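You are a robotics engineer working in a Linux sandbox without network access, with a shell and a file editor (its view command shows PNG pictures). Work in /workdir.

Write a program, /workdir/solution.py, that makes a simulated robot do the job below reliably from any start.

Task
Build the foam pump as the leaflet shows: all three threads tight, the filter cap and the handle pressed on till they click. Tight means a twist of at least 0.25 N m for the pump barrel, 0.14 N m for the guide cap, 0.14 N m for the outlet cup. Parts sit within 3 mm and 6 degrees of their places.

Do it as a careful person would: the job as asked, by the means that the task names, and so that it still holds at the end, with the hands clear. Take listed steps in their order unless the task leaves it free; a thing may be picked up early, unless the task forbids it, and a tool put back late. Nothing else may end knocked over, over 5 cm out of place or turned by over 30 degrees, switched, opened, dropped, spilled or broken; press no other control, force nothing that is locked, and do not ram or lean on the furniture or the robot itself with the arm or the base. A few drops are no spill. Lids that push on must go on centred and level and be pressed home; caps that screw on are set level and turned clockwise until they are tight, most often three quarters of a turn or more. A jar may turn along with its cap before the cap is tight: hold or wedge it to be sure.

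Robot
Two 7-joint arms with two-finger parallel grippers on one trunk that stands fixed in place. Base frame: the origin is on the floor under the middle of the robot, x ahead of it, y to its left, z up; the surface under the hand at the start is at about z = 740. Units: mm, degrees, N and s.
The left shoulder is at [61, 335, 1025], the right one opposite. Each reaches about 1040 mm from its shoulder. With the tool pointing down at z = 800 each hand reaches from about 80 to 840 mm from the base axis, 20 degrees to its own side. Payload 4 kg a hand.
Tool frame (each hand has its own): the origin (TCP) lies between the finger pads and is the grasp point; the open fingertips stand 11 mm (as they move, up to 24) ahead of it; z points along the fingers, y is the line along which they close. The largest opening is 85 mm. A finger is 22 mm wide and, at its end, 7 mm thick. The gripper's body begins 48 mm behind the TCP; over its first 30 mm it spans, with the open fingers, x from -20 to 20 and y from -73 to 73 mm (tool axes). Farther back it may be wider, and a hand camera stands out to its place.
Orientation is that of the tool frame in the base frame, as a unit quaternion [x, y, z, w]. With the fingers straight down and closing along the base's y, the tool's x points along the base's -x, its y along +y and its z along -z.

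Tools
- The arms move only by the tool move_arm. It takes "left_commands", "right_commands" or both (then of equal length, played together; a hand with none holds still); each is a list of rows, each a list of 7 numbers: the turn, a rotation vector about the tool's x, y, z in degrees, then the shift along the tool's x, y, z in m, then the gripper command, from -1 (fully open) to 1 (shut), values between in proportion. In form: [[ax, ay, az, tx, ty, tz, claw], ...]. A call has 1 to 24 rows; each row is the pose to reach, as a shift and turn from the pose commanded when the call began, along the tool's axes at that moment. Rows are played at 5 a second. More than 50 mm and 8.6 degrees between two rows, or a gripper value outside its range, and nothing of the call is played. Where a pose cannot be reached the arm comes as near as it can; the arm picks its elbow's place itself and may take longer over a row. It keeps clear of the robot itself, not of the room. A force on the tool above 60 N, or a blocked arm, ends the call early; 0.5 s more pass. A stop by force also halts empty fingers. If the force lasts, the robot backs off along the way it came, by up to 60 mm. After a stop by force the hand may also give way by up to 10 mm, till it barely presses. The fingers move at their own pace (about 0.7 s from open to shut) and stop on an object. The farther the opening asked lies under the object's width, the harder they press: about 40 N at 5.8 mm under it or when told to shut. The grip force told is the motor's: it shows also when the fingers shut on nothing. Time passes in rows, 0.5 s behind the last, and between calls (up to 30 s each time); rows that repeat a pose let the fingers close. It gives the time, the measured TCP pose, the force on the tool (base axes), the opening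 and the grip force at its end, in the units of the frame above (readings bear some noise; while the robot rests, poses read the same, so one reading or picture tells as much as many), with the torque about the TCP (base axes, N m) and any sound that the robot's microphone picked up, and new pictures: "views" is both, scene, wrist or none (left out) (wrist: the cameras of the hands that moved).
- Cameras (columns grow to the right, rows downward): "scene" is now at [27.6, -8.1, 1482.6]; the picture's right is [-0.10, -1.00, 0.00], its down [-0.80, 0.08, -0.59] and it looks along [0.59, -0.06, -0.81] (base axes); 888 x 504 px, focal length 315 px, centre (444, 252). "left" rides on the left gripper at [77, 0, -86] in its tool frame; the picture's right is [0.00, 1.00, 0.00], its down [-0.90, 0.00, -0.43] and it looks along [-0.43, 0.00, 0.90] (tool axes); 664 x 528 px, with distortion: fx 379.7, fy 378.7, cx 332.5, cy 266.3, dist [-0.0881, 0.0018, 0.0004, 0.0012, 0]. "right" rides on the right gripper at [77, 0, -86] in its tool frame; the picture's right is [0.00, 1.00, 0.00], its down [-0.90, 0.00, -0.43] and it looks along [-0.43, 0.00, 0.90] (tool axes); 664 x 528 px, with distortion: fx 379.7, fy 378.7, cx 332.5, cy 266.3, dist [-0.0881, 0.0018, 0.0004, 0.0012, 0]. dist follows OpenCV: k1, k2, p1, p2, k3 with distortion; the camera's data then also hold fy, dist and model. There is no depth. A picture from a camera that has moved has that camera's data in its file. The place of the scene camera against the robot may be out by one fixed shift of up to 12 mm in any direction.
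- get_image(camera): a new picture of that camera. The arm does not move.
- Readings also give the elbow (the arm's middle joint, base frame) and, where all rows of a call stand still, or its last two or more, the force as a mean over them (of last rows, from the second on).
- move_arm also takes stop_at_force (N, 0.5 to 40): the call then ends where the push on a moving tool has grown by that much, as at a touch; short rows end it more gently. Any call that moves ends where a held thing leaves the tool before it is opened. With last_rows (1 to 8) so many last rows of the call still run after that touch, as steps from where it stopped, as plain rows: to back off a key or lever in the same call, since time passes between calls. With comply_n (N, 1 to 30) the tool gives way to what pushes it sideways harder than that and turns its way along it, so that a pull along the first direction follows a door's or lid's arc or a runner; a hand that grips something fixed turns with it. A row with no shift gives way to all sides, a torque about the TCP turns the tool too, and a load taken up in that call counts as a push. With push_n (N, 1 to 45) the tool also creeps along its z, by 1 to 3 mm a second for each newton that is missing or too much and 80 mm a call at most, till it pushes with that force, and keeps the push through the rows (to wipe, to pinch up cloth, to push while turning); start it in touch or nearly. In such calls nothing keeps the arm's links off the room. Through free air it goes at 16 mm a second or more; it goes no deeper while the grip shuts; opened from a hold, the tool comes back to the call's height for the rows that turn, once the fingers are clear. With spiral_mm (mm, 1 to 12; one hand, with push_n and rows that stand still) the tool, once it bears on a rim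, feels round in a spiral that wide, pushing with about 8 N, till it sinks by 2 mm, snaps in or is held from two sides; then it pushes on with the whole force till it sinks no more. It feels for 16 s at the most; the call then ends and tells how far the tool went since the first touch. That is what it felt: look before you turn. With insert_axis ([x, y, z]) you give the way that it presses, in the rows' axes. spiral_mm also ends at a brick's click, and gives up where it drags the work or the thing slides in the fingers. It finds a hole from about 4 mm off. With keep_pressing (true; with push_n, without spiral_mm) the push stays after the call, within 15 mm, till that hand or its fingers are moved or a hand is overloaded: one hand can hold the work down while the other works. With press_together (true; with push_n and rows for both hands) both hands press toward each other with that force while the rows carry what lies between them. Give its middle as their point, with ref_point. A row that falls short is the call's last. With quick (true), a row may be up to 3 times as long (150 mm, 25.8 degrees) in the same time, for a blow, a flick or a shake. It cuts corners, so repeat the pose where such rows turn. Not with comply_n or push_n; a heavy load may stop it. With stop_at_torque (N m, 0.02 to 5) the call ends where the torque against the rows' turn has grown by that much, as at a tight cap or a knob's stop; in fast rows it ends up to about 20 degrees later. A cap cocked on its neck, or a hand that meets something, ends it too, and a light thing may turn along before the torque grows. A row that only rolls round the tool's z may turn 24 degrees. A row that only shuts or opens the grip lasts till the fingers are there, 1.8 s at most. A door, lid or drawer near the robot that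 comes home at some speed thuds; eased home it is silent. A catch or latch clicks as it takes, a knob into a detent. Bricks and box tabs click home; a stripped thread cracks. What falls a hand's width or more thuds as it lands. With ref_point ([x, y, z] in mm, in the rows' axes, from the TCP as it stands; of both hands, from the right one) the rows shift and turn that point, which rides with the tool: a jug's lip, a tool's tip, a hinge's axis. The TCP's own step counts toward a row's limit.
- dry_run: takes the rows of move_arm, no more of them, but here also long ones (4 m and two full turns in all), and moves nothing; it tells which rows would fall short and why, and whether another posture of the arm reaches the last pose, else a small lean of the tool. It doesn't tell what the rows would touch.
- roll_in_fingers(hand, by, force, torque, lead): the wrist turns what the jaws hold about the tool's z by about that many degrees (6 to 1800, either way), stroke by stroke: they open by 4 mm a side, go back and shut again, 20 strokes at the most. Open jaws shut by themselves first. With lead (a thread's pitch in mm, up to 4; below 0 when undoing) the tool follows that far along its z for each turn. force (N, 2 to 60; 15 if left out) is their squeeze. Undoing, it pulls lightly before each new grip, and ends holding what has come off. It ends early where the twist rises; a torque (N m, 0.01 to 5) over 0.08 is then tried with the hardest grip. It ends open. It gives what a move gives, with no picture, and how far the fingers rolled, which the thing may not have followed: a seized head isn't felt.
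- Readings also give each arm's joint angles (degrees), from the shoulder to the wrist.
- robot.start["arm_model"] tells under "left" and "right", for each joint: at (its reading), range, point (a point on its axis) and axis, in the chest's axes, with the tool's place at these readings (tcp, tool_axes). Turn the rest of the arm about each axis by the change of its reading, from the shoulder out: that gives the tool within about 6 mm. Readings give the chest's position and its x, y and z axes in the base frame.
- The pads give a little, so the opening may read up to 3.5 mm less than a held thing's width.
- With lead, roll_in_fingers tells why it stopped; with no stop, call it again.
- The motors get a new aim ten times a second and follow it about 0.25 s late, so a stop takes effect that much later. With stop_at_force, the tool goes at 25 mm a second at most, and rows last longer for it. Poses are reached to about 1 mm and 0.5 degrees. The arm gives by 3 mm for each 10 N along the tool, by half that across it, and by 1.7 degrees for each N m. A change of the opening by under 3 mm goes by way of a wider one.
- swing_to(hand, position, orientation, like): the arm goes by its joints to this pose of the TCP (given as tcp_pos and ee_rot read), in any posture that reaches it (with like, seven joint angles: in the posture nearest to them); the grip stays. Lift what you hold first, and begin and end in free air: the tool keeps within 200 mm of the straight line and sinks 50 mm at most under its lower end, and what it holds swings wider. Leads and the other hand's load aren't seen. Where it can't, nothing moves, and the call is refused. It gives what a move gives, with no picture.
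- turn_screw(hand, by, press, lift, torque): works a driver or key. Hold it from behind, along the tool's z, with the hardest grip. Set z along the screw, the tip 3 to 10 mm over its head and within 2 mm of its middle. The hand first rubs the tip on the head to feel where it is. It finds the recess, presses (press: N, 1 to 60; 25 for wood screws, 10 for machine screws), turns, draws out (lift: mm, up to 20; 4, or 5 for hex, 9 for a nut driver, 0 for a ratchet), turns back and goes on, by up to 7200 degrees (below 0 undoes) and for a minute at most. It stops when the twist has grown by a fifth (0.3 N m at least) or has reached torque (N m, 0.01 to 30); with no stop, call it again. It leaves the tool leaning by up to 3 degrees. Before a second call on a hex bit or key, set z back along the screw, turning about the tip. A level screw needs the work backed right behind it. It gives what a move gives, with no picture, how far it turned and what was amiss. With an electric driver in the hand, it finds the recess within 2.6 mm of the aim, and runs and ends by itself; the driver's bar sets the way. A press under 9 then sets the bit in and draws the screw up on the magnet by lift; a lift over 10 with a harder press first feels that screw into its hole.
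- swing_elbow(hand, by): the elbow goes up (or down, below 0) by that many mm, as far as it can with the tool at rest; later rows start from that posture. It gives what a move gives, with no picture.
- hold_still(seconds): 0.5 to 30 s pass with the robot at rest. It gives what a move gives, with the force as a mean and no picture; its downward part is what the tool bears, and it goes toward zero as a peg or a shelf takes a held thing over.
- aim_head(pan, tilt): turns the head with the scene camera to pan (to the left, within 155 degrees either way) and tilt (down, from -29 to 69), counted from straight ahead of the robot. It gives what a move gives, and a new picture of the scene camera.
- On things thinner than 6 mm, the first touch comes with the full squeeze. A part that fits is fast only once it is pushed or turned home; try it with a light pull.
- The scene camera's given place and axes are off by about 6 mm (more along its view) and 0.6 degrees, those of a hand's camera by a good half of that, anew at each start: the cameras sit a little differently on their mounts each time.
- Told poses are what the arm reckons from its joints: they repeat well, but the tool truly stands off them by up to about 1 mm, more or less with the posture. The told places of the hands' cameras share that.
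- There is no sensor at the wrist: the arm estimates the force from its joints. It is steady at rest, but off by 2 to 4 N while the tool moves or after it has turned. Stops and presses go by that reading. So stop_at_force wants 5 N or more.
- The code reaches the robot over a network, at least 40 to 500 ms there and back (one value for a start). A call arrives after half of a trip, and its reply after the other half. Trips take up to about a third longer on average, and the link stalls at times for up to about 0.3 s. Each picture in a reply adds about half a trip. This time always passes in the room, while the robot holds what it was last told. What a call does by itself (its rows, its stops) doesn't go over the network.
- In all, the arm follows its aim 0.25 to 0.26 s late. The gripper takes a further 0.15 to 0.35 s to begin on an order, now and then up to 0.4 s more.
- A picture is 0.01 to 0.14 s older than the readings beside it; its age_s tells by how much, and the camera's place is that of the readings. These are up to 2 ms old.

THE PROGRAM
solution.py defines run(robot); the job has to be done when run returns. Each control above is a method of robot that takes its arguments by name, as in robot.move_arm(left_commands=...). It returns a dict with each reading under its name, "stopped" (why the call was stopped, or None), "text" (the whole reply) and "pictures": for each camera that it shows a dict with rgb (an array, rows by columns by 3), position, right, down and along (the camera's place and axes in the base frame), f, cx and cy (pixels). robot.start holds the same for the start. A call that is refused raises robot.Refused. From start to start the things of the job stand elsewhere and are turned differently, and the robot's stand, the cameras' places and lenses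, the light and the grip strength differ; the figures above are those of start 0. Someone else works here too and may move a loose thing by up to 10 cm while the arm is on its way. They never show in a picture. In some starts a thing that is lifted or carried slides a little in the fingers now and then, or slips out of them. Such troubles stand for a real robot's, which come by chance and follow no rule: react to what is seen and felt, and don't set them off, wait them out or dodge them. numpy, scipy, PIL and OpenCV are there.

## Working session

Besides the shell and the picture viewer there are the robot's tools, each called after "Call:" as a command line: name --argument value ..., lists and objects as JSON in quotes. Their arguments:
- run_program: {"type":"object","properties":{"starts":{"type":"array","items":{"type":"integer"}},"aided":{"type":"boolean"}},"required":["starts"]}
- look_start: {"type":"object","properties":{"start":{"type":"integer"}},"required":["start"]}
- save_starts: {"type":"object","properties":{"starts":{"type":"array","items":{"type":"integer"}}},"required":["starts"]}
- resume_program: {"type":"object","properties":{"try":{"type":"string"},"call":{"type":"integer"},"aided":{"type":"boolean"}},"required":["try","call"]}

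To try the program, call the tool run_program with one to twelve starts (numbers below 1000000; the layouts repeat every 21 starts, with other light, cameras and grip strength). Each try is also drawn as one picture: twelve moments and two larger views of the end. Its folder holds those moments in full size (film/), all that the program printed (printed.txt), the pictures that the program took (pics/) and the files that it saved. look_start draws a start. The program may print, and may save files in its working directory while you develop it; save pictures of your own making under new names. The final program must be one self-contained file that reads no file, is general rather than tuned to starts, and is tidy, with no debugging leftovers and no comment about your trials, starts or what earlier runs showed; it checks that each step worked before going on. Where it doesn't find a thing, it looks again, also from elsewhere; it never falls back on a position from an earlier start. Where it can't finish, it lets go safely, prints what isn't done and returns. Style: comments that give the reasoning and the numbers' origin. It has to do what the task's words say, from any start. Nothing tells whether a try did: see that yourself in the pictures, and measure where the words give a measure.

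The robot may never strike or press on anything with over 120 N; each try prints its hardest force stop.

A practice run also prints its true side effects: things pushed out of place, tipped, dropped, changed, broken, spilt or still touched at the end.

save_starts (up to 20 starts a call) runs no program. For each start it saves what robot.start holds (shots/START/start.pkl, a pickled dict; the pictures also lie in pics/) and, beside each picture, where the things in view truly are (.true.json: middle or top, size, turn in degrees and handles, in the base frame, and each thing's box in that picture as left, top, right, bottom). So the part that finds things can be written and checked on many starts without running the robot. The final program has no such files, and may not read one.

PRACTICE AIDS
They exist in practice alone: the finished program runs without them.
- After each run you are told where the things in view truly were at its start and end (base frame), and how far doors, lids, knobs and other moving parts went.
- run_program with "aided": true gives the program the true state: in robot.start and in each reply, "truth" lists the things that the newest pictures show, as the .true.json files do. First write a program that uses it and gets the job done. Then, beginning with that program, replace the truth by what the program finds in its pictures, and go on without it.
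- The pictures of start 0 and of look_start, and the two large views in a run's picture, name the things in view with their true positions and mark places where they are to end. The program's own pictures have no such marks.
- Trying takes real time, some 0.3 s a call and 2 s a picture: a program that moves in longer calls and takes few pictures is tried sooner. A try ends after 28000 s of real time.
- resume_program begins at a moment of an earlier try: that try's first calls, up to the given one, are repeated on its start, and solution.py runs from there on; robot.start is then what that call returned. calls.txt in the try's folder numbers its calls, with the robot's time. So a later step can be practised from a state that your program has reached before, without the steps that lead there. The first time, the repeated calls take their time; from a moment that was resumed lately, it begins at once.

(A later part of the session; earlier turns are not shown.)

```bash
cd /workdir/dev; cat p3_vision.py p4_arm.py
```

```text
# ---------------------------------------------------------------------------------- pictures

TABLE = 740.0  # as told; it is measured at the start


def spots(step):
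    """A grid over all of the table that the arms can reach."""
    x, y = np.meshgrid(np.arange(260, 1000, step), np.arange(-600, 601, step), indexing="ij")
    return np.stack([x, y, np.full(x.shape, TABLE)], axis=-1)


def told_pose(picture):
    u, _, vt = np.linalg.svd(np.array([picture["right"], picture["down"], picture["along"]]).T)
    return pose(picture["position"], u @ vt)


class View:
    """One picture with its camera's pose. own: what rides with the camera and hides things."""

    def __init__(self, picture, camera, own=()):
        self.pose, self.own = camera, list(own)
        self.focal = np.array([picture["f"], picture.get("fy", picture["f"])])
        self.centre = np.array([picture["cx"], picture["cy"]])
        self.dist = np.array(picture.get("dist", np.zeros(5)), float)
        self.size = np.array(picture["rgb"].shape[1::-1])
        self.rgb = cv2.GaussianBlur(picture["rgb"].astype(np.float32), (0, 0), 0.7)
        self.slopes, self.colours = {}, {}

    @property
    def eye(self):
        return self.pose[:3, 3]

    def project(self, points):
        local = (points - self.eye) @ self.pose[:3, :3]
        depth = np.maximum(local[..., 2], 1.0)
        # Beyond 1.3 the lens polynomial would fold points back into the picture.
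        x, y = np.clip(local[..., 0] / depth, -1.6, 1.6), np.clip(local[..., 1] / depth, -1.3, 1.3)
        k1, k2, p1, p2, k3 = self.dist
        rr = x * x + y * y
        scale = 1 + rr * (k1 + rr * (k2 + rr * k3))
        bent = [x * scale + 2 * p1 * x * y + p2 * (rr + 2 * x * x), y * scale + p1 * (rr + 2 * y * y) + 2 * p2 * x * y]
        return np.stack(bent, axis=-1) * self.focal + self.centre

    def normals(self, points, directions):
        along = unit(self.project(points + 0.1 * directions) - self.project(points))
        return np.stack([along[..., 1], -along[..., 0]], axis=-1)

    def pixel_size(self, point):
        return length(point - self.eye) / self.focal[0]

    def sees(self, points, solid=()):
        pixels = self.project(points)
        seen = ((pixels > 3) & (pixels < self.size - 4)).all(axis=1)
        for shape, at in list(solid) + self.own:
            back = inverse(at)
            seen[seen] = ~shape.hides(carry(back, points[seen]), carry(back, self.eye))
        return seen

    def outline(self, solid, others=(), spacing=2.5):
        """The visible edge points of a solid and their directions; spacing is in pixels."""
        points, directions = [], []
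        for shape, at in solid:
            local, along = shape.edges(carry(inverse(at), self.eye), spacing * self.pixel_size(at[:3, 3]))
            points.append(carry(at, local))
            directions.append(along @ at[:3, :3].T)
        points, directions = np.vstack(points), np.vstack(directions)
        seen = self.sees(points, list(solid) + list(others))
        return points[seen], directions[seen]

    def colour(self, name):
        """For each pixel, from 0 to 1, whether it has this colour. The brighter half of the table,
        which is bare wood, stands in for white; that takes out the light and the camera's cast.
        White and dark things differ from its shadows only by standing out from their ground."""
        if not self.colours:
            table = spots(10).reshape(-1, 3)
            wood = sample(self.rgb, self.project(table[self.sees(table)]))
            wood = wood[wood.sum(axis=1).argsort()][len(wood) // 2:len(wood) * 4 // 5]
            red, green, blue = np.moveaxis(np.log((self.rgb + 8) / (np.median(wood, axis=0) + 8)), 2, 0)
            warm, leafy = red - blue, green - (red + blue) / 2
            grey = self.rgb.mean(axis=2)
            window = 2 * int(12 * self.focal[0] / (self.eye[2] - TABLE)) + 1  # 100 mm, at a quarter of the size
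            ground = cv2.resize(cv2.medianBlur(grey[::4, ::4].astype(np.uint8), window), grey.shape[::-1])
            light = np.log((grey + 8) / (ground + 8.0))
            plain = ramp(warm, -0.75, -0.55) * ramp(warm, 0.25, 0.1) * ramp(np.abs(leafy), 0.14, 0.08)
            self.colours = {"blue": ramp(warm, -0.3, -0.6) * ramp(leafy, 0.2, 0.1),
                            "green": ramp(leafy, 0.04, 0.14) * ramp(warm, 0.05, -0.1),
                            "yellow": ramp(leafy, 0.04, 0.14) * ramp(warm, 0.1, 0.3),
                            "orange": ramp(warm, 0.32, 0.55) * ramp(np.abs(leafy), 0.2, 0.1),
                            "red": ramp(leafy, -0.1, -0.2) * ramp(warm, 0.1, 0.3),
                            "white": plain * ramp(light, 0.03, 0.15) * ramp(warm, 0.0, -0.08),
                            "dark": plain * ramp(light, -0.15, -0.4),
                            "slate": plain * ramp(warm, -0.05, -0.14) * ramp(red + green + blue, -0.3, -0.9)}
        return self.colours[name].astype(np.float32, copy=False)

    def edge(self, pixels, normals, blur=0):
        """Strength of an edge with these normals: the colour's slope across it less that along it,
        relative to the brightness there, so that an edge counts alike in sun and shade."""
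        if blur not in self.slopes:
            rgb = cv2.GaussianBlur(self.rgb, (0, 0), blur) if blur else self.rgb
            level = cv2.GaussianBlur(rgb.mean(axis=2), (0, 0), 2 + blur)[..., None] + 25
            self.slopes[blur] = [cv2.Sobel(rgb, cv2.CV_32F, *order) * (1 + blur / 2) / (8 * level)
                                 for order in ((1, 0), (0, 1))]
        gx, gy = (sample(slope, pixels) for slope in self.slopes[blur])
        nx, ny = normals[..., :1], normals[..., 1:]
        return np.maximum(length(gx * nx + gy * ny) - length(gx * ny - gy * nx), 0)

    def match(self, points, directions, width):
        """For each point the clearest edge within some widths (pixels) along its normal."""
        pixels, normals = self.project(points), self.normals(points, directions)
        offsets = steps(3 * width, 0.5)
        edge = self.edge(pixels[:, None] + offsets[:, None] * normals[:, None], normals[:, None])
        before, here, after = edge[:, :-2], edge[:, 1:-1], edge[:, 2:]
        peak = here * (here > before) * (here >= after)
        best = (peak / (peak + 0.03) * np.exp(-0.5 * (offsets[1:-1] / width) ** 2)).argmax(axis=1)
        at = np.arange(len(points)), best
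        bend = np.minimum(before[at] - 2 * here[at] + after[at], -1e-9)
        offset = offsets[best + 1] + np.clip(0.25 * (before[at] - after[at]) / bend, -0.5, 0.5)
        # Grain gives slopes of about 0.005; twice that is taken for an edge.
        weight = np.where(peak[at] > 0.01, peak[at] / (peak[at] + 0.02), 0)
        return pixels + offset[:, None] * normals, normals, weight


def ramp(value, zero, one):
    return np.clip((value - zero) / (one - zero), 0, 1)


def sample(image, pixels):
    flat = pixels.reshape(-1, 2).astype(np.float32)
    padded = np.vstack([flat, np.zeros((1024 - len(flat) % 1024, 2), np.float32)]).reshape(-1, 1024, 2)
    values = cv2.remap(image, padded, None, cv2.INTER_LINEAR)
    return values.reshape(-1, *image.shape[2:])[:len(flat)].reshape(pixels.shape[:-1] + image.shape[2:])


def solve(misfit, start, spread, weight, width):
    """Robust least squares: misfit(x) is in pixels, and x is drawn to 0 with the given spread."""
    x, free = np.array(start, float), np.flatnonzero(spread)
    prior = 1 / np.asarray(spread, float)[free] ** 2
    error = misfit(x)
    slope = np.array([(misfit(x + 0.01 * np.eye(len(x))[i]) - error) / 0.01 for i in free]).T
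    for _ in range(4):
        trust = weight / (1 + (error / (0.6 * width)) ** 2)
        step = -np.linalg.solve(slope.T @ (trust[:, None] * slope) + np.diag(prior),
                                slope.T @ (trust * error) + prior * x[free])
        x[free] += step
        error = error + slope @ step
    return x, error


def refine(views, solid, frame, spread, others=(), widths=(2.0, 1.4, 1.0)):
    """Lay a solid (given in frame) on the pictures' edges by moving the frame along and about its
    own axes, as far as spread allows. Returns the frame and the share of the outline that fits."""
    x = np.zeros(6)
    for width in widths:
        now, seen = frame @ nudge(x), []
        for view in views:
            points, directions = view.outline(placed(solid, now), others)
            if len(points) >= 12:
                seen.append((view, carry(inverse(now), points), *view.match(points, directions, width)))
        if not seen:
            return frame, 0.0

        def misfit(trial):
            return np.concatenate([((view.project(carry(frame @ nudge(trial), points)) - pixels) * normals).sum(axis=1)
                                   for view, points, pixels, normals, _ in seen])

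        weight = np.concatenate([entry[-1] for entry in seen])
        x, error = solve(misfit, x, spread, weight, width)
    return frame @ nudge(x), float(np.mean((weight > 0) & (np.abs(error) < 0.9)))


def search(views, solid, frame, shifts, others=(), blur=0):
    """How well the outline meets edges (0 to 1) for each shift of the frame, in base axes."""
    total, count = np.zeros(len(shifts)), 0
    for view in views:
        points, directions = view.outline(placed(solid, frame), others, spacing=4 + blur)
        if len(points) >= 8:
            edge = view.edge(view.project(points + shifts[:, None]), view.normals(points, directions), blur)
            total += (edge / (edge + 0.04)).sum(axis=1)
            count += len(points)
    return total / max(count, 20)


def grid(reach, step, first=(1, 0, 0), second=(0, 1, 0)):
    a, b = np.meshgrid(steps(reach, step), steps(reach, step))
    near = np.hypot(a, b) <= reach + step / 2
    return a[near][:, None] * np.array(first, float) + b[near][:, None] * np.array(second, float)


def best_frame(views, solid, frames, shifts, others=(), blur=0, favour=1.0):
    """The best of the frames at its best shift, and its score. favour weighs the shifts."""
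    scores = np.array([search(views, solid, frame, shifts, others, blur) for frame in frames]) * favour
    i, j = np.unravel_index(scores.argmax(), scores.shape)
    return shifted(frames[i], shifts[j]), float(scores[i, j])


def evidence(view, kind, at, others):
    """How surely a part is there, up to 1: its outline shows, and the edges of what it would hide do not."""
    solid = placed(kind.solid, at)
    points, directions = view.outline(solid, others)
    if len(points) < 12:
        return 0.0
    total, count = clearness(view, points, directions).sum(), len(points)
    near = [other for other in others if gap([other], at[None, :3, 3]) < 3 * kind.shape.radius]
    if near:
        points, directions = view.outline(near, others)
        hidden = ~view.sees(points, solid)
        total -= clearness(view, points[hidden], directions[hidden]).sum() / 2
    return total / count


def tint(view, kind, at, others, shifts=np.zeros((1, 3))):
    """For each shift of a part, how far it has its colour; 1 if that cannot be seen. Shade and
    shine take some of the colour, so two fifths count as all."""
    coat = carry(at, kind.coat)
    coat = coat[view.sees(coat, others)]
    if len(coat) < 8:
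        return np.ones(len(shifts))
    return ramp(sample(view.colour(kind.colour), view.project(coat + shifts[:, None])).mean(axis=1), 0, 0.4)


def clearness(view, points, directions):
    """The clearest edge within a pixel of each point, from 0 to 1."""
    normals = view.normals(points, directions)[:, None]
    edge = view.edge(view.project(points)[:, None] + steps(1, 0.5)[:, None] * normals, normals).max(axis=1)
    return edge / (edge + 0.04)


# The sharp edges of an open finger in the tool frame, as they show in the hand's camera: two of
# the pad's inner face and four of its light flank.
FINGER_EDGES = np.array([
    [(-11, 42.8, -20), (-11, 42.8, 6)], [(-7, 42.6, 10.8), (7, 42.6, 10.8)],
    [(10.5, 44, 8.65), (10.5, 48.5, 8.65)], [(10.5, 45, -25.8), (10.5, 49, -25.8)],
    [(10.5, 49.7, -22), (10.5, 49.7, 7)], [(10.5, 44.45, -22), (10.5, 44.45, 7)]])


def calibrate(pictures, told):
    """A hand camera sits some millimetres off its told place on the hand. Find the place that lays
    the open fingers on their edges."""
    lines = [line(*(edge * (1, side, 1)), 0.7) for edge in FINGER_EDGES for side in (-1, 1)]
    points, directions = (np.vstack(column) for column in zip(*lines))
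    views = [View(picture, told) for picture in pictures]
    lens = views[0]
    # In the camera's axes: across, down, and along the view, where it is off the most.
    shifts = np.array(list(itertools.product(steps(11, 0.7), steps(11, 0.7), steps(18, 1.5))))
    pixels = lens.project(points[::4] - (shifts @ told[:3, :3].T)[:, None])
    edges = [view.edge(pixels, lens.normals(points[::4], directions[::4]), blur=1.5) for view in views]
    x = np.r_[shifts[sum((edge / (edge + 0.06)).mean(axis=1) for edge in edges).argmax()], 0, 0, 0]
    for width in (2.5, 1.5, 1.0):
        for view in views:
            view.pose = told @ nudge(x)
        pixels, normals, weight = map(np.concatenate, zip(*(view.match(points, directions, width) for view in views)))

        def misfit(trial):
            lens.pose = told @ nudge(trial)
            return ((np.tile(lens.project(points), (len(views), 1)) - pixels) * normals).sum(axis=1)

        # Points on one straight edge share their error, so each counts for little.
        x, _ = solve(misfit, x, [5, 5, 5, 0.25, 0.25, 0.25], 0.1 * weight, width)
    return told @ nudge(x)


# -------------------------------------------------------------------------------------- arms

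OPEN = 85.0
WRIST = 310  # from the TCP back to the wrist's centre, by the arm's model
UPPER_ARM, FOREARM = 420, 315
REACH = UPPER_ARM + FOREARM - 13  # keeps the elbow bent


class Arm:
    """One arm: its readings, what it can reach, and its moves between poses of the base frame.
    held is the part in the fingers, and hold that part's pose in the tool frame."""

    def __init__(self, robot, name):
        self.robot, self.name, self.side = robot, name, 1 if name == "left" else -1
        self.shoulder = robot.start["chest position"] + np.array([61.0, 335.0 * self.side, 0.0])
        self.opening, self.held, self.hold, self.snapped = OPEN, None, None, False
        self.read(robot.start)
        self.aim = self.at
        self.camera = inverse(self.at) @ told_pose(robot.start["pictures"][name])

    def read(self, reply):
        self.reply = reply
        self.at = pose(reply[self.name + "_tcp_pos"], Rotation.from_quat(reply[self.name + "_ee_rot"]).as_matrix())
        self.width = reply[self.name + "_grip_width"]
        # A catch snaps as it takes and pops as it comes off.
        heard = str(reply.get("heard"))
        if "snap" in heard or "pop" in heard:
            self.snapped = heard.rfind("snap") > heard.rfind("pop")
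        if self.held and ("left the tool" in str(reply["stopped"]) or self.width < self.held.kind.width - 6):
            self.held.lose(self.at[:3, 3], fell=True)
            self.held, self.aim = None, self.at
            raise Trouble("it slipped out of the fingers")

    def bearing(self, point):
        return heading(point - self.shoulder)

    def angles(self, tool):
        """Yaw, tilt and lean, the yaw counted on the side to which this wrist is free to turn."""
        yaw, tilt, lean = Rotation.from_matrix(tool[:3, :3] @ FINGERS_DOWN).as_euler("ZYX", degrees=True)
        return np.array([self.side * ((self.side * yaw + 70) % 360 - 70), tilt, lean])

    def stretch(self, tool):
        return length(tool[:3, 3] - WRIST * tool[:3, 2] - self.shoulder)

    def reaches(self, tool):
        """The last joint is at its limit with the camera on the shoulder's side, so the yaw keeps
        15 degrees off that. A wrist within 330 mm of the shoulder would fold the arm up, and the
        wrist bends by 117 degrees at most."""
        wrist, span, yaw = tool[:3, 3] - WRIST * tool[:3, 2], self.stretch(tool), self.angles(tool)[0]
        if not 330 < span <= REACH + 0.1:
            return False
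        bend = (np.arccos(unit(wrist - self.shoulder) @ tool[:3, 2])
                - np.arccos((span ** 2 + FOREARM ** 2 - UPPER_ARM ** 2) / (2 * span * FOREARM)))
        wound = self.side * (yaw - self.bearing(wrist))
        return np.degrees(bend) < 113 and 15 <= wound <= 300 and -50 < self.side * yaw < 275

    def within_reach(self, tool):
        """The pose, drawn level towards the shoulder as far as need be."""
        x, y, z = tool[:3, 3] - WRIST * tool[:3, 2] - self.shoulder
        excess = np.hypot(x, y) - np.sqrt(max(REACH ** 2 - z ** 2, 0))
        return shifted(tool, -max(excess, 0) * unit(np.array([x, y, 0.0])))

    def between(self, start, end):
        """Poses from start to end, a row apart. 44 mm and 7.5 degrees keep under the rows' limits;
        a load goes slower, so that it is not flung should it slip."""
        first = self.angles(start)
        change = self.angles(end) - first
        if abs(change[0]) > 345:
            change[0] -= 360 * np.sign(change[0])
        shift = end[:3, 3] - start[:3, 3]
        count = 1 + int(max(length(shift) / (22 if self.held else 44), length(change) / 7.5))
        return [pose(start[:3, 3] + t * shift, attitude(*(first + t * change))) for t in np.arange(1, count + 1) / count]

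    def play(self, poses, **options):
        """Run through the poses, 24 to a call. False if the arm was stopped or fell short."""
        claw = float(np.clip(1 - 2 * self.opening / OPEN, -1, 1))
        for first in range(0, len(poses), 24):
            moves = [inverse(self.aim) @ tool for tool in poses[first:first + 24]]
            rows = [[*Rotation.from_matrix(move[:3, :3]).as_rotvec(degrees=True), *move[:3, 3] / 1000, claw]
                    for move in moves]
            self.read(self.robot.move_arm(**{self.name + "_commands": np.array(rows).tolist()}, **options))
            whole = not self.reply["stopped"] and not any("out of reach" in key for key in self.reply)
            self.aim = poses[first:first + 24][-1] if whole and "push_n" not in options else self.at
            if not whole:
                return False
        return True

    def feel_down(self, tool):
        """Go straight to a pose at 12 mm a second, until something pushes back with 7 N."""
        count = 1 + int(length(tool[:3, 3] - self.aim[:3, 3]) / 2.5)
        way = [shifted(tool, share * (self.aim - tool)[:3, 3]) for share in np.linspace(1, 0, count + 1)[1:]]
        return self.play(way + way[-1:], stop_at_force=7)

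    def glide(self, *corners, **options):
        """Move through free air and come to rest. Rows count from the pose last commanded, which
        is not told; the reading scatters round it by 0.3 mm, so the reckoning moves halfway to it."""
        poses = [self.aim]
        for corner in corners:
            for waypoint in self.between(poses[-1], corner):
                poses += self.between(poses[-1], self.within_reach(waypoint))
        if not self.play(poses[1:] + poses[-1:], **options):
            raise Trouble(f"the {self.name} arm did not get there: {self.reply['stopped'] or 'out of reach'}")
        off = inverse(self.aim) @ self.at
        share = 0.5 if length(off[:3, 3]) < 1.3 else 0.9
        self.aim = self.aim @ nudge(share * np.r_[off[:3, 3], Rotation.from_matrix(off[:3, :3]).as_rotvec(degrees=True)])

    def settle(self, tool):
        """Go to a pose as exactly as the joints allow: they do not follow steps under 0.5 mm."""
        for _ in range(3):
            if length((self.at - tool)[:3, 3] / (0.6, 0.6, 1.2)) < 1:
                return
            self.glide(tool)

    def swing(self, tool):
        """Go by the joints to the usual posture, elbow up and out, whichever way the wrist is wound."""
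        self.read(self.robot.swing_to(hand=self.name, position=tool[:3, 3].tolist(), like=[-15, 10, -35, 83, 6, 90, 150],
                                      orientation=Rotation.from_matrix(tool[:3, :3]).as_quat().tolist()))
        self.aim = self.at

    def grip(self, opening):
        self.opening = opening
        self.play([self.aim])

    def roll(self, by, torque):
        """Screw what stands between the fingers. How far they rolled, and whether the twist was reached."""
        self.read(self.robot.roll_in_fingers(hand=self.name, by=by, force=15, torque=torque, lead=PITCH if by > 0 else -PITCH))
        self.aim, self.opening = self.at, self.width
        return abs(self.reply["fingers rolled"]), "rose to the torque" in str(self.reply["stopped"])

    def look(self):
        """A picture with the readings of the same moment."""
        self.glide(views="wrist")
        return View(self.reply["pictures"][self.name], self.at @ self.camera, placed(hand_solid(self.width), self.at))

    def load(self):
        """What it holds, as a solid."""
        return placed(self.held.kind.solid, self.at @ self.hold) if self.held else []

    def cloud(self):
        """Points over the hand and what it holds, in the tool frame."""
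        if self.held is None:
            return hand_cloud(round(self.opening))
        return np.vstack([hand_cloud(round(self.held.kind.width)), carry(self.hold, self.held.kind.shape.skin(8))])
```

```bash
cd /workdir/dev; cat p5_bench.py p6_plan.py
```

```text
# --------------------------------------------------------------------------------- the bench

LOW, HIGH = FILTER_CAP.shape.height + 5, PISTON.shape.height + 20  # over the small parts; over all


class Bench:
    """What is known of the things on the table, and the hands' ways over them.
    doubts: the ground on which a tall part may stand that could not be seen at its place."""

    def __init__(self, robot):
        self.robot, self.arms = robot, [Arm(robot, "left"), Arm(robot, "right")]
        self.parts = leaflet_steps()
        self.table, self.base, self.board, self.leaflet = TABLE, None, None, []
        self.parked, self.head, self.doubts = set(), None, []

    def pump(self):
        """The base with all that is fitted to it."""
        return placed(BASE, self.base) + [(part.kind.shape, part.at) for part in self.parts if part.fitted]

    def obstacles(self, but=None):
        fixtures = [placed(solid, at) for solid, at in ((BASE, self.base), (BOARD, self.board)) if at is not None]
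        parts = [(part.kind.shape, part.at) for part in self.parts
                 if part.at is not None and part is not getattr(but, "itself", None)]
        return sum(fixtures, []) + parts + self.leaflet

    def floor(self, points):
        """The height of the surface under each point."""
        heights = np.full(len(points), self.table)
        for block, at, top in ((PLATE, self.base, PLATE_TOP), (PLANK, self.board, BOARD_TOP)):
            if at is not None:
                heights[block.gap(carry(inverse(at), points) * (1, 1, 0)) <= 0] += top
        return heights

    def above(self, arm, tool, least=0):
        """The pose, raised till the hand and its load are 12 mm off all that is known, and that
        much over the table."""
        cloud, obstacles = arm.cloud(), self.obstacles(arm.held) + (self.doubts if least else [])
        lift = max(self.table + least - carry(tool, cloud)[:, 2].min(), 0)
        while lift < 300 and gap(obstacles, carry(arm.within_reach(shifted(tool, UP * lift)), cloud)) < 12:
            lift += 6
        return shifted(tool, UP * lift)

    def travel(self, arm, tool):
        """Up, across and down, with the other arm out of the way. An empty hand crosses above the
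        tallest part, wherever that may have been put meanwhile. A load is carried low, from where
        a fall does least harm: just over the height of the small parts, and up over what is known."""
        for other in self.arms:
            if other is not arm and other not in self.parked:
                self.park(other)
        self.parked.discard(arm)
        near = length(tool[:2, 3] - arm.aim[:2, 3]) < 70 and length(arm.angles(tool) - arm.angles(arm.aim)) < 20
        least = 0 if near else LOW if arm.held else HIGH
        way = [arm.aim] + arm.between(arm.aim, tool)
        heights = maximum_filter1d([self.above(arm, waypoint, least)[2, 3] for waypoint in way], 3)
        way = [shifted(waypoint, UP * (z - waypoint[2, 3])) for waypoint, z in zip(way, heights)]
        # The arm runs a row behind, so the two corners are repeated or they would be cut.
        arm.glide(way[0], *way, way[-1], tool)

    def park(self, arm):
        """High up at the near corner of the table."""
        others = set(self.parked)
        self.parked = set(self.arms)
        self.travel(arm, pose((380, 520 * arm.side, self.table + 360), attitude(50 * arm.side)))
        self.parked = others | {arm}

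    def move_base(self, frame):
        for part in self.parts:
            if part.seated:
                part.at = frame @ inverse(self.base) @ part.at
        self.base = frame


# ----------------------------------------------------------------------------- finding things

# Parts give an evidence of 0.6 to 0.85. From afar, other things and shadows may give up to 0.5;
# from near by, where the place is known, the bare table gives under 0.2.
SIGHTED, PRESENT = 0.5, 0.38


def level_frame(at):
    """An upright frame at a thing's foot, its x towards where the thing leans."""
    return pose(at[:3, 3], turn(heading(at[:3, 2])))


class Finder(Bench):
    def patches(self, views, colour, coat, ways, others, room, anywhere=False):
        """Poses, in any of these ways and with that much room, at which the colour fills a coat of
        points: on the table, or anywhere also on the plate and the board. The best filled come first."""
        field = spots(4)
        flat = field.reshape(-1, 3)
        flat[:, 2] = self.floor(flat)
        standing = [(shape, at) for shape, at in others if shape not in (PLATE, PLANK)]
        free = (gaps(standing, flat + 8 * UP) > room) & (anywhere | (flat[:, 2] == self.table))
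        seen = [free & view.sees(flat + 8 * UP, others) for view in views]
        coat = coat[np.linspace(0, len(coat) - 1, 23).astype(int)]
        found = []
        for way in ways:
            way = shifted(way, -carry(way, coat).mean(axis=0) * (1, 1, 0))
            share = np.zeros(len(flat))
            for view, visible in zip(views, seen):
                share[visible] += sample(view.colour(colour), view.project(flat[visible, None] + carry(way, coat))).mean(axis=1)
            share = cv2.GaussianBlur((share / np.maximum(sum(seen), 1)).reshape(field.shape[:2]), (0, 0), 0.7)
            peaks = np.flatnonzero((share == maximum_filter(share, 5)) & (share > 0.08))
            peaks = peaks[np.argsort(-share.flat[peaks])][:max(3, 20 // len(ways))]
            found += [(share.flat[i], shifted(way, flat[i])) for i in peaks]
        return [at for _, at in sorted(found, key=lambda entry: -entry[0])]

    def judge(self, views, kind, guesses, others):
        """The best of the guesses at a part's pose, and the evidence for it, colour included. From afar
        the cameras disagree by up to 10 mm, so each view shifts a guess for itself; the nearer counts more."""
        shifts, tried = grid(11, 1.2), []
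        for guess in guesses:
            skin = carry(guess, kind.shape.skin(8))
            weights = np.array([view.sees(skin, others).mean() / view.pixel_size(skin[0]) ** 2 for view in views])
            useful = np.flatnonzero(weights > weights.max() / 8)
            fits = [best_frame([view], kind.solid, [guess], shifts, others, favour=tint(view, kind, guess, others, shifts))
                    for view in (views[i] for i in useful)]
            if fits:
                # A quarter of a part seen from 400 mm weighs 0.2; less than that is too little to go by.
                weights = weights[useful] / max(weights[useful].sum(), 0.2)
                tried.append((weights @ [score for _, score in fits], weights, useful, [at for at, _ in fits]))
        best = (0, None)
        for _, weights, useful, poses in sorted(tried, key=lambda entry: -entry[0])[:12]:
            scores = weights * [evidence(views[i], kind, at, others) * tint(views[i], kind, at, others)[0]
                                for i, at in zip(useful, poses)]
            best = max(best, (scores.sum(), poses[scores.argmax()]), key=lambda entry: entry[0])
        return best

    def sight(self, views, part):
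        """Place a part at the best of the patches of its colour, if it shows there. One that fell
        may lie in any way."""
        if part.kind is SEAL and not part.fell and self.sight_board(views, part):
            return True
        kind, others = part.kind, self.obstacles(part)
        ways = kind.ways() if part.fell else [pose()]
        guesses = self.patches(views, kind.colour, kind.coat, ways, others, min(kind.width / 2, 12) - 3, part.fell)
        score, at = self.judge(views, kind, guesses[:120], others)
        note("sight", kind.name, score, at, part=part)
        part.at = at if score > SIGHTED else None
        return part.at is not None

    def sight_board(self, views, seal):
        """Find the seal at the rails' height, and the board under it."""
        before, self.board = self.board, None
        others = self.obstacles(seal)
        score, at = self.judge(views, SEAL, self.patches(views, SEAL.colour, SEAL.coat, [pose(UP * RAIL_TOP)], others, 25), others)
        self.board = before
        if score < SIGHTED:
            return False
        frames = turned(shifted(at, -UP * RAIL_TOP), range(0, 360, 2))
        view = min(views, key=lambda view: view.pixel_size(at[:3, 3]) / (view.sees(carry(at, SEAL.coat), others).mean() + 0.01))
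        board, fit = best_frame([view], BOARD, frames, grid(4.5, 1.5), others + placed(SEAL.solid, at))
        note("sight", SEAL.name, score, at, fit, part=seal)
        if fit < 0.27:
            return False
        self.board, seal.at = board, shifted(pose(board[:3, 3]), UP * RAIL_TOP)
        return True

    def sight_base(self, views):
        """Find the slate plate round the middle station, then its yaw, then which end is which."""
        others, station, found = self.leaflet, [(STATIONS[MIDDLE], pose())], []
        guesses = self.patches(views, "slate", Turned.circle(42, PLATE_TOP, 5)[0], [pose()], others, 40, anywhere=True)
        for view in views:
            centres = [best_frame([view], station, [pose((*guess[:2, 3], self.table))], grid(30, 1.5), others) for guess in guesses]
            for centre, score in sorted(centres, key=lambda entry: -entry[1])[:2]:
                frame, _ = best_frame([view], BASE, turned(centre, range(0, 360, 3)), grid(2, 2), others, blur=1)
                for frame in turned(frame, (0, 180)):
                    frame, fit = refine([view], BASE, frame, [3, 3, 0, 0, 0, 3], others)
                    whole = view.sees(carry(frame, PLATE.edges(None, 5)[0] + 3 * UP), others).mean()
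                    found.append((fit * min(whole / 0.8, 1), frame))
        fit, frame = max(found, key=lambda entry: entry[0], default=(0, None))
        note("sight base", fit, frame)
        if fit < 0.42:
            return False
        self.move_base(frame)
        return True

    def lookouts(self, near, arms):
        """Arms and poses to look from: over a thing's last place from two sides, then all over the
        table. The camera sees best what is 40 mm beyond the TCP."""
        places = [(x, y) for y in (390, 130, -130, -390) for x in (450, 720)]
        stops = [(near[:2], 35), (near[:2], 125)] if near is not None else []
        stops += [(place, wound) for wound in (35, 150) for place in places]
        for (x, y), wound in stops:
            point = np.array([x, y, self.table + 230])
            arm = min(arms, key=lambda arm: length(arm.shoulder - point))
            axes = attitude(max(arm.side * arm.bearing(point) + wound, -40) * arm.side)
            yield arm, self.above(arm, pose(point + 40 * axes[:, 0], axes))

    def look_round(self, sight, near, arms):
        """Look from one place after another till sight, given the latest views, succeeds."""
        views = []
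        for arm, tool in self.lookouts(near, arms):
            if arm.held is None:
                arm.opening = OPEN
            self.travel(arm, tool)
            views.append(arm.look())
            views[-1].own += arm.load()
            if sight(views[-3:]):
                return True
        return False

    def find(self, part):
        return self.look_round(lambda views: self.sight(views, part), part.last, self.arms)

    def measure(self, part, view):
        """Place a part that lies within 14 mm of where it is thought to be. False if it is not there."""
        kind, others, shifts, found = part.kind, self.obstacles(part), grid(14, 0.8), []
        # After a fall it may lean on something, and from afar its two ends look alike.
        free = [2, 2, 1, 2, 2, 3] if part.fell else [2, 2, 0, 0, 0, 0]
        for at in [part.at] + [kind.flipped(part.at)] * (part.fell and not kind.either_way):
            middle = pose(carry(at, UP * kind.shape.height / 2), level_frame(at)[:3, :3])
            solid = placed(kind.solid, inverse(middle) @ at)
            frames = turned(middle, steps(15, 3) if askew(at) else [0])
            # Its shadow has an outline too, so its colour counts, but little: the hand may shade it.
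            frame, _ = best_frame([view], solid, frames, shifts, others, favour=0.8 + 0.2 * tint(view, kind, at, others, shifts))
            frame, fit = refine([view], solid, frame, free, others)
            found.append((evidence(view, kind, frame @ solid[0][1], others), fit, frame @ solid[0][1]))
        score, fit, at = max(found, key=lambda entry: entry[0])
        note("measure", kind.name, score, at, part=part, fit=fit, view=view, solid=placed(kind.solid, at), others=others)
        if score < PRESENT:
            return False
        part.at = at
        return True

    def measure_seated(self, part, view):
        """Place a part that is on its seat: upright at any height, or else cocked. False if it is not
        there. A cocked outline is free enough to snap to the seat's own rims, so it is marked down."""
        kind, seat, others = part.kind, part.seat(self.base), self.obstacles(part)
        found = []
        for tilts, shifts, free, trust in (([0], steps(1.5, 0.25)[:, None] * UP, [0.4, 0.4, 1, 0, 0, 0], 1),
                                           ([9, 20], grid(4, 1), [2, 2, 2, 3, 3, 0], 0.87)):
            at, _ = best_frame([view], kind.solid, part.perches(self.base, tilts), shifts, others)
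            at, fit = refine([view], kind.solid, at, free, others)
            found.append((trust * evidence(view, kind, at, others) * (0.7 + 0.3 * tint(view, kind, at, others)[0]), at))
            note("seated", kind.name, found[-1][0], inverse(seat) @ at, part=part, fit=fit, view=view, solid=placed(kind.solid, at), others=others, at=at)
            if kind is MARBLE or found[0][0] > SIGHTED and (at - seat)[2, 3] < part.slack + HOME:
                break
        score, part.at = max(found, key=lambda entry: entry[0])
        return score > PRESENT

    def measure_base(self, view, others, height=0.0):
        """Place the base, and with it all that is fitted, if it is within 8 mm of its last place."""
        solid = placed(self.pump(), inverse(self.base))
        frame, _ = best_frame([view], solid, turned(self.base, steps(4.5, 1.5)), grid(8, 1), others)
        frame, fit = refine([view], solid, frame, [2, 2, height, 0, 0, 1.5], others)
        note("base", frame, fit=fit, view=view, solid=placed(solid, frame), others=others)
        if fit < 0.35:
            return False
        self.move_base(frame)
        return True

    def missed(self, view, but):
        """The loose parts that a view should show in full, and does not."""
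        gone = []
        for part in self.parts:
            if part.at is not None and part is not but and not part.seated:
                others = self.obstacles(part)
                if view.sees(carry(part.at, part.kind.shape.skin(8)), others).mean() > 0.95:
                    _, score = best_frame([view], part.kind.solid, [part.at], grid(14, 1), others)
                    note("neighbour", part.kind.name, score, quiet=score > 0.35)
                    gone += [part] * (score < 0.25)
        return gone

    def check_tall(self, view, but):
        """Someone may have moved a tall part by 100 mm, into the way of a load. Unless this view or
        the head's shows it at its place, loads are lifted over all that ground."""
        views, self.doubts = [view, View(self.robot.get_image(camera="scene")["pictures"]["scene"], self.head)], []
        for part in self.parts:
            if part.at is None or part.seated or part is but or top(part.solid()) < self.table + LOW:
                continue
            kind, others = part.kind, self.obstacles(part)
            poses = [best_frame([view], kind.solid, [part.at], grid(10, 1), others)[0] for view in views]
            scores = [evidence(view, kind, at, others) * tint(view, kind, at, others)[0] for view, at in zip(views, poses)]
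            note("tall", kind.name, scores, [length((at - part.at)[:3, 3]) for at in poses], part=part)
            if max(scores) < SIGHTED:
                skin = carry(part.at, kind.shape.skin(8))
                self.doubts.append((Block(skin.min(axis=0) - (100, 100, 0), skin.max(axis=0) + (100, 100, 0)), pose()))

    def survey(self):
        """Calibrate the hands' cameras and find everything, from high above."""
        shots, views = {}, []
        for arm in self.arms:
            shots[arm] = [(arm.reply["pictures"][arm.name], arm.at)]
            arm.swing(pose((420, 260 * arm.side, self.table + 390), attitude(5 * arm.side)))
        for arm in self.arms:
            for tool in (arm.aim, pose((600, 280 * arm.side, self.table + 360), attitude(15 * arm.side, -15))):
                arm.glide(tool)
                arm.look()
                shots[arm].append((arm.reply["pictures"][arm.name], arm.at))
            self.park(arm)
            arm.camera = calibrate([picture for picture, _ in shots[arm]], arm.camera)
            views += [View(picture, at @ arm.camera, placed(hand_solid(OPEN), at)) for picture, at in shots[arm]]
        scene = self.sight_leaflet(views)
        if not (self.sight_base(views) or self.look_round(self.sight_base, None, self.arms)):
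            raise Trouble("the base is nowhere to be seen")
        # From near by, the base's size in the picture tells the table's height.
        arm, tool = next(self.lookouts(self.base[:3, 3], self.arms))
        self.travel(arm, shifted(tool, -60 * UP))
        if self.measure_base(arm.look(), [], height=3):
            self.table = self.base[2, 3]
        # What is found cannot be taken for something else, so the plainest parts come first.
        for part in sorted(self.parts, key=lambda part: (part.kind in (PISTON, FILTER), -part.kind.shape.radius)):
            self.sight(views, part)
        for part in self.parts:
            if part.at is None:
                self.find(part)
        # The head's camera is up to 25 mm off its told place; all that is now known puts it right.
        things = [thing for thing in self.obstacles() if thing[0] not in dict(LEAFLET)]
        frame, _ = best_frame([scene], things, [pose()], grid(36, 1.5), blur=1)
        frame, fit = refine([scene], things, frame, [10, 10, 10, 0.6, 0.6, 0.6])
        note("head", frame, fit=fit, view=scene, solid=placed(things, frame))
        self.head = inverse(frame) @ scene.pose

    def sight_leaflet(self, views):
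        """Find the leaflet at the back of the table with the head's camera, whose view is returned.
        The hands' views correct the place."""
        for pan in (0, 25, -25):
            picture = self.robot.aim_head(pan=pan, tilt=50)["pictures"]["scene"]
            scene = View(picture, told_pose(picture))
            frame, score = best_frame([scene], SHEET, turned(pose((850, 0, self.table)), steps(24, 4)), grid(300, 7), blur=2)
            note("leaflet", score, frame)
            if score > SIGHTED:
                frame, _ = best_frame([scene] + views, SHEET, turned(frame, steps(4, 1)), grid(30, 2), blur=1)
                self.leaflet = placed(LEAFLET, frame)
                return scene
        raise Trouble("the leaflet, which the hands must keep clear of, is nowhere to be seen")


# --------------------------------------------------------------------------------- the grips

ROOM = 18  # the fingers come down this much wider than the part
TILTS = (0, -10, 10, -19, 19, -27, 30, -35, 45, 55, 70)  # beyond -35 the camera would meet the table


def lowest_corner(tool, opening):
    """The height of the fingertips' lowest corner."""
    return carry(tool, np.array([[x, 0, finger_tip(opening)] for x in (-11, 11)]))[:, 2].min()


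def holds(kind, tilt):
    """Poses of a part in the tool frame with the tool tilted against its axis, the firmest first.
    The hold's middle may move towards a corner of the pads, to keep that corner off something,
    and at worst to the middle of the part."""
    axes = attitude(0, tilt)
    places = sorted(itertools.product((0, -4, 4, -7, 7), np.arange(kind.depth, 1.4, -1.0)),
                    key=lambda place: 0.4 * abs(place[0]) - place[1])
    return [inverse(pose(UP * height - axes @ (across, 0, finger_tip(kind.width) - depth), axes))
            for height in (kind.grip, kind.shape.height / 2) for across, depth in places]


def tool_for(foot, yaw, lie, hold):
    """The tool's pose, at this yaw, that puts the held part's foot there with its axis tilted by lie."""
    return pose(foot, turn(yaw, lie)) @ inverse(hold)


class Plan:
    """A way to move a part: the arm, the tool's pose for the grip, and how the part is put down.
    No foot stands for its seat."""

    def __init__(self, arm, grasp, yaw, foot=None, lie=0):
        self.arm, self.grasp, self.yaw, self.foot, self.lie = arm, grasp, yaw, foot, lie


class Planner(Finder):
    def clear(self, tool, opening, obstacles):
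        """Whether the hand is free of the table and all things, also on the last of its way down."""
        cloud = carry(tool, hand_cloud(round(opening)))
        return cloud[:, 2].min() > self.table and gap(obstacles, np.vstack([cloud, cloud + 25 * UP])) > 3.5

    def grasps(self, part, arms):
        """(cost, arm, yaw, the tool's tilt, the part's in the same sense) of each way to come at a
        part, the easiest first. After a failure another side is preferred."""
        if askew(part.at):
            ways = [(heading(part.at[:3, 2]) + back, sense * slant(part.at)) for back, sense in ((0, 1), (180, -1))]
        else:
            ways = [(yaw, 180 * round(slant(part.at) / 180)) for yaw in range(0, 360, 15)]
        found, liked = [], 30 + 50 * (part.failures % 3)
        for arm, (yaw, lie), tilt in itertools.product(arms, ways, TILTS):
            tool = pose(carry(part.at, UP * part.kind.grip), attitude(yaw, tilt))
            tool = tool @ pose(UP * (part.kind.depth - finger_tip(part.kind.width)))
            if arm.reaches(tool) and arm.reaches(shifted(tool, 40 * UP)):
                cost = abs(tilt) + arm.stretch(tool) / 25 + abs(arm.side * arm.angles(tool)[0] - liked) / 25
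                found.append((cost, arm, yaw, tilt, lie))
        return sorted(found, key=lambda grasp: grasp[0])

    def grasp_pose(self, part, yaw, tilt, lie, obstacles, rest=None):
        """The tool's pose and the hold of a grasp that is free, and that keeps the fingertips off
        the table also with the part set down in rest."""
        kind, floor = part.kind, self.floor(part.at[None, :3, 3])[0]
        options = [(tool_for(part.at[:3, 3], yaw, lie, hold), hold) for hold in holds(kind, tilt - lie)
                   if rest is None or lowest_corner(rest @ inverse(hold), kind.width) > 0.9]
        for tool, hold in [option for option in options if lowest_corner(option[0], kind.width) > floor + 0.9][:8]:
            if (self.clear(tool, kind.width + ROOM, obstacles)
                    and gap(obstacles, carry(tool, hand_cloud(round(kind.width)))) > 1.5
                    and gap(part.solid(), carry(tool, hand_cloud(round(kind.width + ROOM)))) > 3):
                return tool, hold
        return None, None

    def yaw_at(self, arm, part, hold, near, foot=None, lie=0):
        """A yaw at which the arm reaches that place, else the part's seat, with the hand clear."""
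        obstacles, options = self.obstacles(part), []
        rise, rim = (part.rise + 21, part.rim + 4) if foot is None else (30, 0)
        for yaw in arm.side * np.arange(-45, 275, 15):
            tool = tool_for(part.seat(self.base)[:3, 3] if foot is None else foot, yaw, lie, hold)
            if arm.reaches(tool) and arm.reaches(shifted(tool, rise * UP)):
                options.append((abs(yaw - near) / 15 + max(arm.stretch(tool) - 600, 0) / 15, yaw, tool))
        for _, yaw, tool in sorted(options, key=lambda option: option[0]):
            lift = max(self.table + rim - lowest_corner(tool, part.kind.width), 0)
            if self.clear(shifted(tool, lift * UP), part.kind.width + 12, obstacles):
                return yaw
        return None

    def plan_fit(self, part, arms):
        """Straight into the seat. The part goes in upright also from a tilted tool, which reaches
        farther; the seal is too flat to be held so."""
        limit = 5 if part.kind is SEAL else 30 if part.kind is MARBLE else 19
        obstacles, hopeless = self.obstacles(part), set()
        for _, arm, yaw, tilt, lie in self.grasps(part, arms):
            if abs(lie) > 25 or abs(tilt - lie) > limit or (arm, tilt) in hopeless:
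                continue
            tool, hold = self.grasp_pose(part, yaw, tilt, lie, obstacles)
            if tool is not None:
                there = self.yaw_at(arm, part, hold, arm.angles(tool)[0])
                if there is not None:
                    return Plan(arm, tool, there)
                hopeless.add((arm, tilt))
        return None

    def free_spots(self, part, room):
        """Bare places on the table, those first that lie on the part's way to the base."""
        places = np.array([(x, y, self.table) for x in range(340, 761, 30) for y in range(-420, 421, 30)], float)
        bare = gaps(self.obstacles(part), places + 8 * UP)
        way = length(places - part.at[:3, 3]) + 1.2 * length(places - self.base[:3, 3]) - 4 * np.minimum(bare, room + 60)
        return [places[i] for i in way.argsort() if bare[i] > room]

    def plan_rest(self, part, arms, rest, useful, count):
        """To one of the first so many free spots, in this pose of rest, so that it is then useful."""
        kind, obstacles, options = part.kind, self.obstacles(part), []
        places = self.free_spots(part, kind.shape.radius + 45)[:count]
        for (cost, arm, yaw, tilt, lie), sense in itertools.product(self.grasps(part, arms), (1, -1)):
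            after = (tilt - lie + sense * slant(rest) + 180) % 360 - 180
            if abs(after) < 76 and (sense == 1 or askew(rest)):
                options.append((cost + abs(after) / 2, arm, yaw, tilt, lie, sense * slant(rest)))

        @functools.cache
        def serves(i, yaw, lie):
            at = pose(places[i] + rest[:3, 3], turn(yaw, lie))
            return gap(obstacles, carry(at, kind.shape.skin(8))) > 15 and useful(part.moved_to(at))

        hopeless = set()
        for _, arm, yaw, tilt, lie, after in sorted(options, key=lambda option: option[0]):
            if (arm, tilt, lie, after) in hopeless:
                continue
            tool, hold = self.grasp_pose(part, yaw, tilt, lie, obstacles, pose(rest[:3, 3], turn(0, after)))
            if tool is None:
                continue
            for (i, place), by in itertools.product(enumerate(places), (0, 90, -90) if after else [0]):
                there = self.yaw_at(arm, part, hold, arm.angles(tool)[0] + by, place + rest[:3, 3], after)
                if there is not None and serves(i, there if after else 0, after):
                    return Plan(arm, tool, there, place + rest[:3, 3], after)
            hopeless.add((arm, tilt, lie, after))
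        return None

    def plan_stand(self, part, arms, count=60):
        """Upright, where an arm can take it on to its seat."""
        return self.plan_rest(part, arms, pose(), lambda moved: self.plan_fit(moved, self.arms), count)

    def plan(self, part, arms, aside):
        """The shortest way towards its seat. The tool can turn a part by about 100 degrees, so one
        that is upside down, or lies badly, is first laid on its side where it can be stood up."""
        side = min(part.kind.shape.rests(), key=lambda rest: abs(slant(rest) - 90))
        plan = not aside and self.plan_fit(part, arms) or self.plan_stand(part, arms)
        if plan is None and askew(side):
            plan = self.plan_rest(part, arms, side, lambda moved: self.plan_stand(moved, self.arms, 8), 8)
        if plan is None:
            part.lose(part.at[:3, 3], fell=True)
            raise Trouble("no hand can get at it where it seems to be")
        return plan
```

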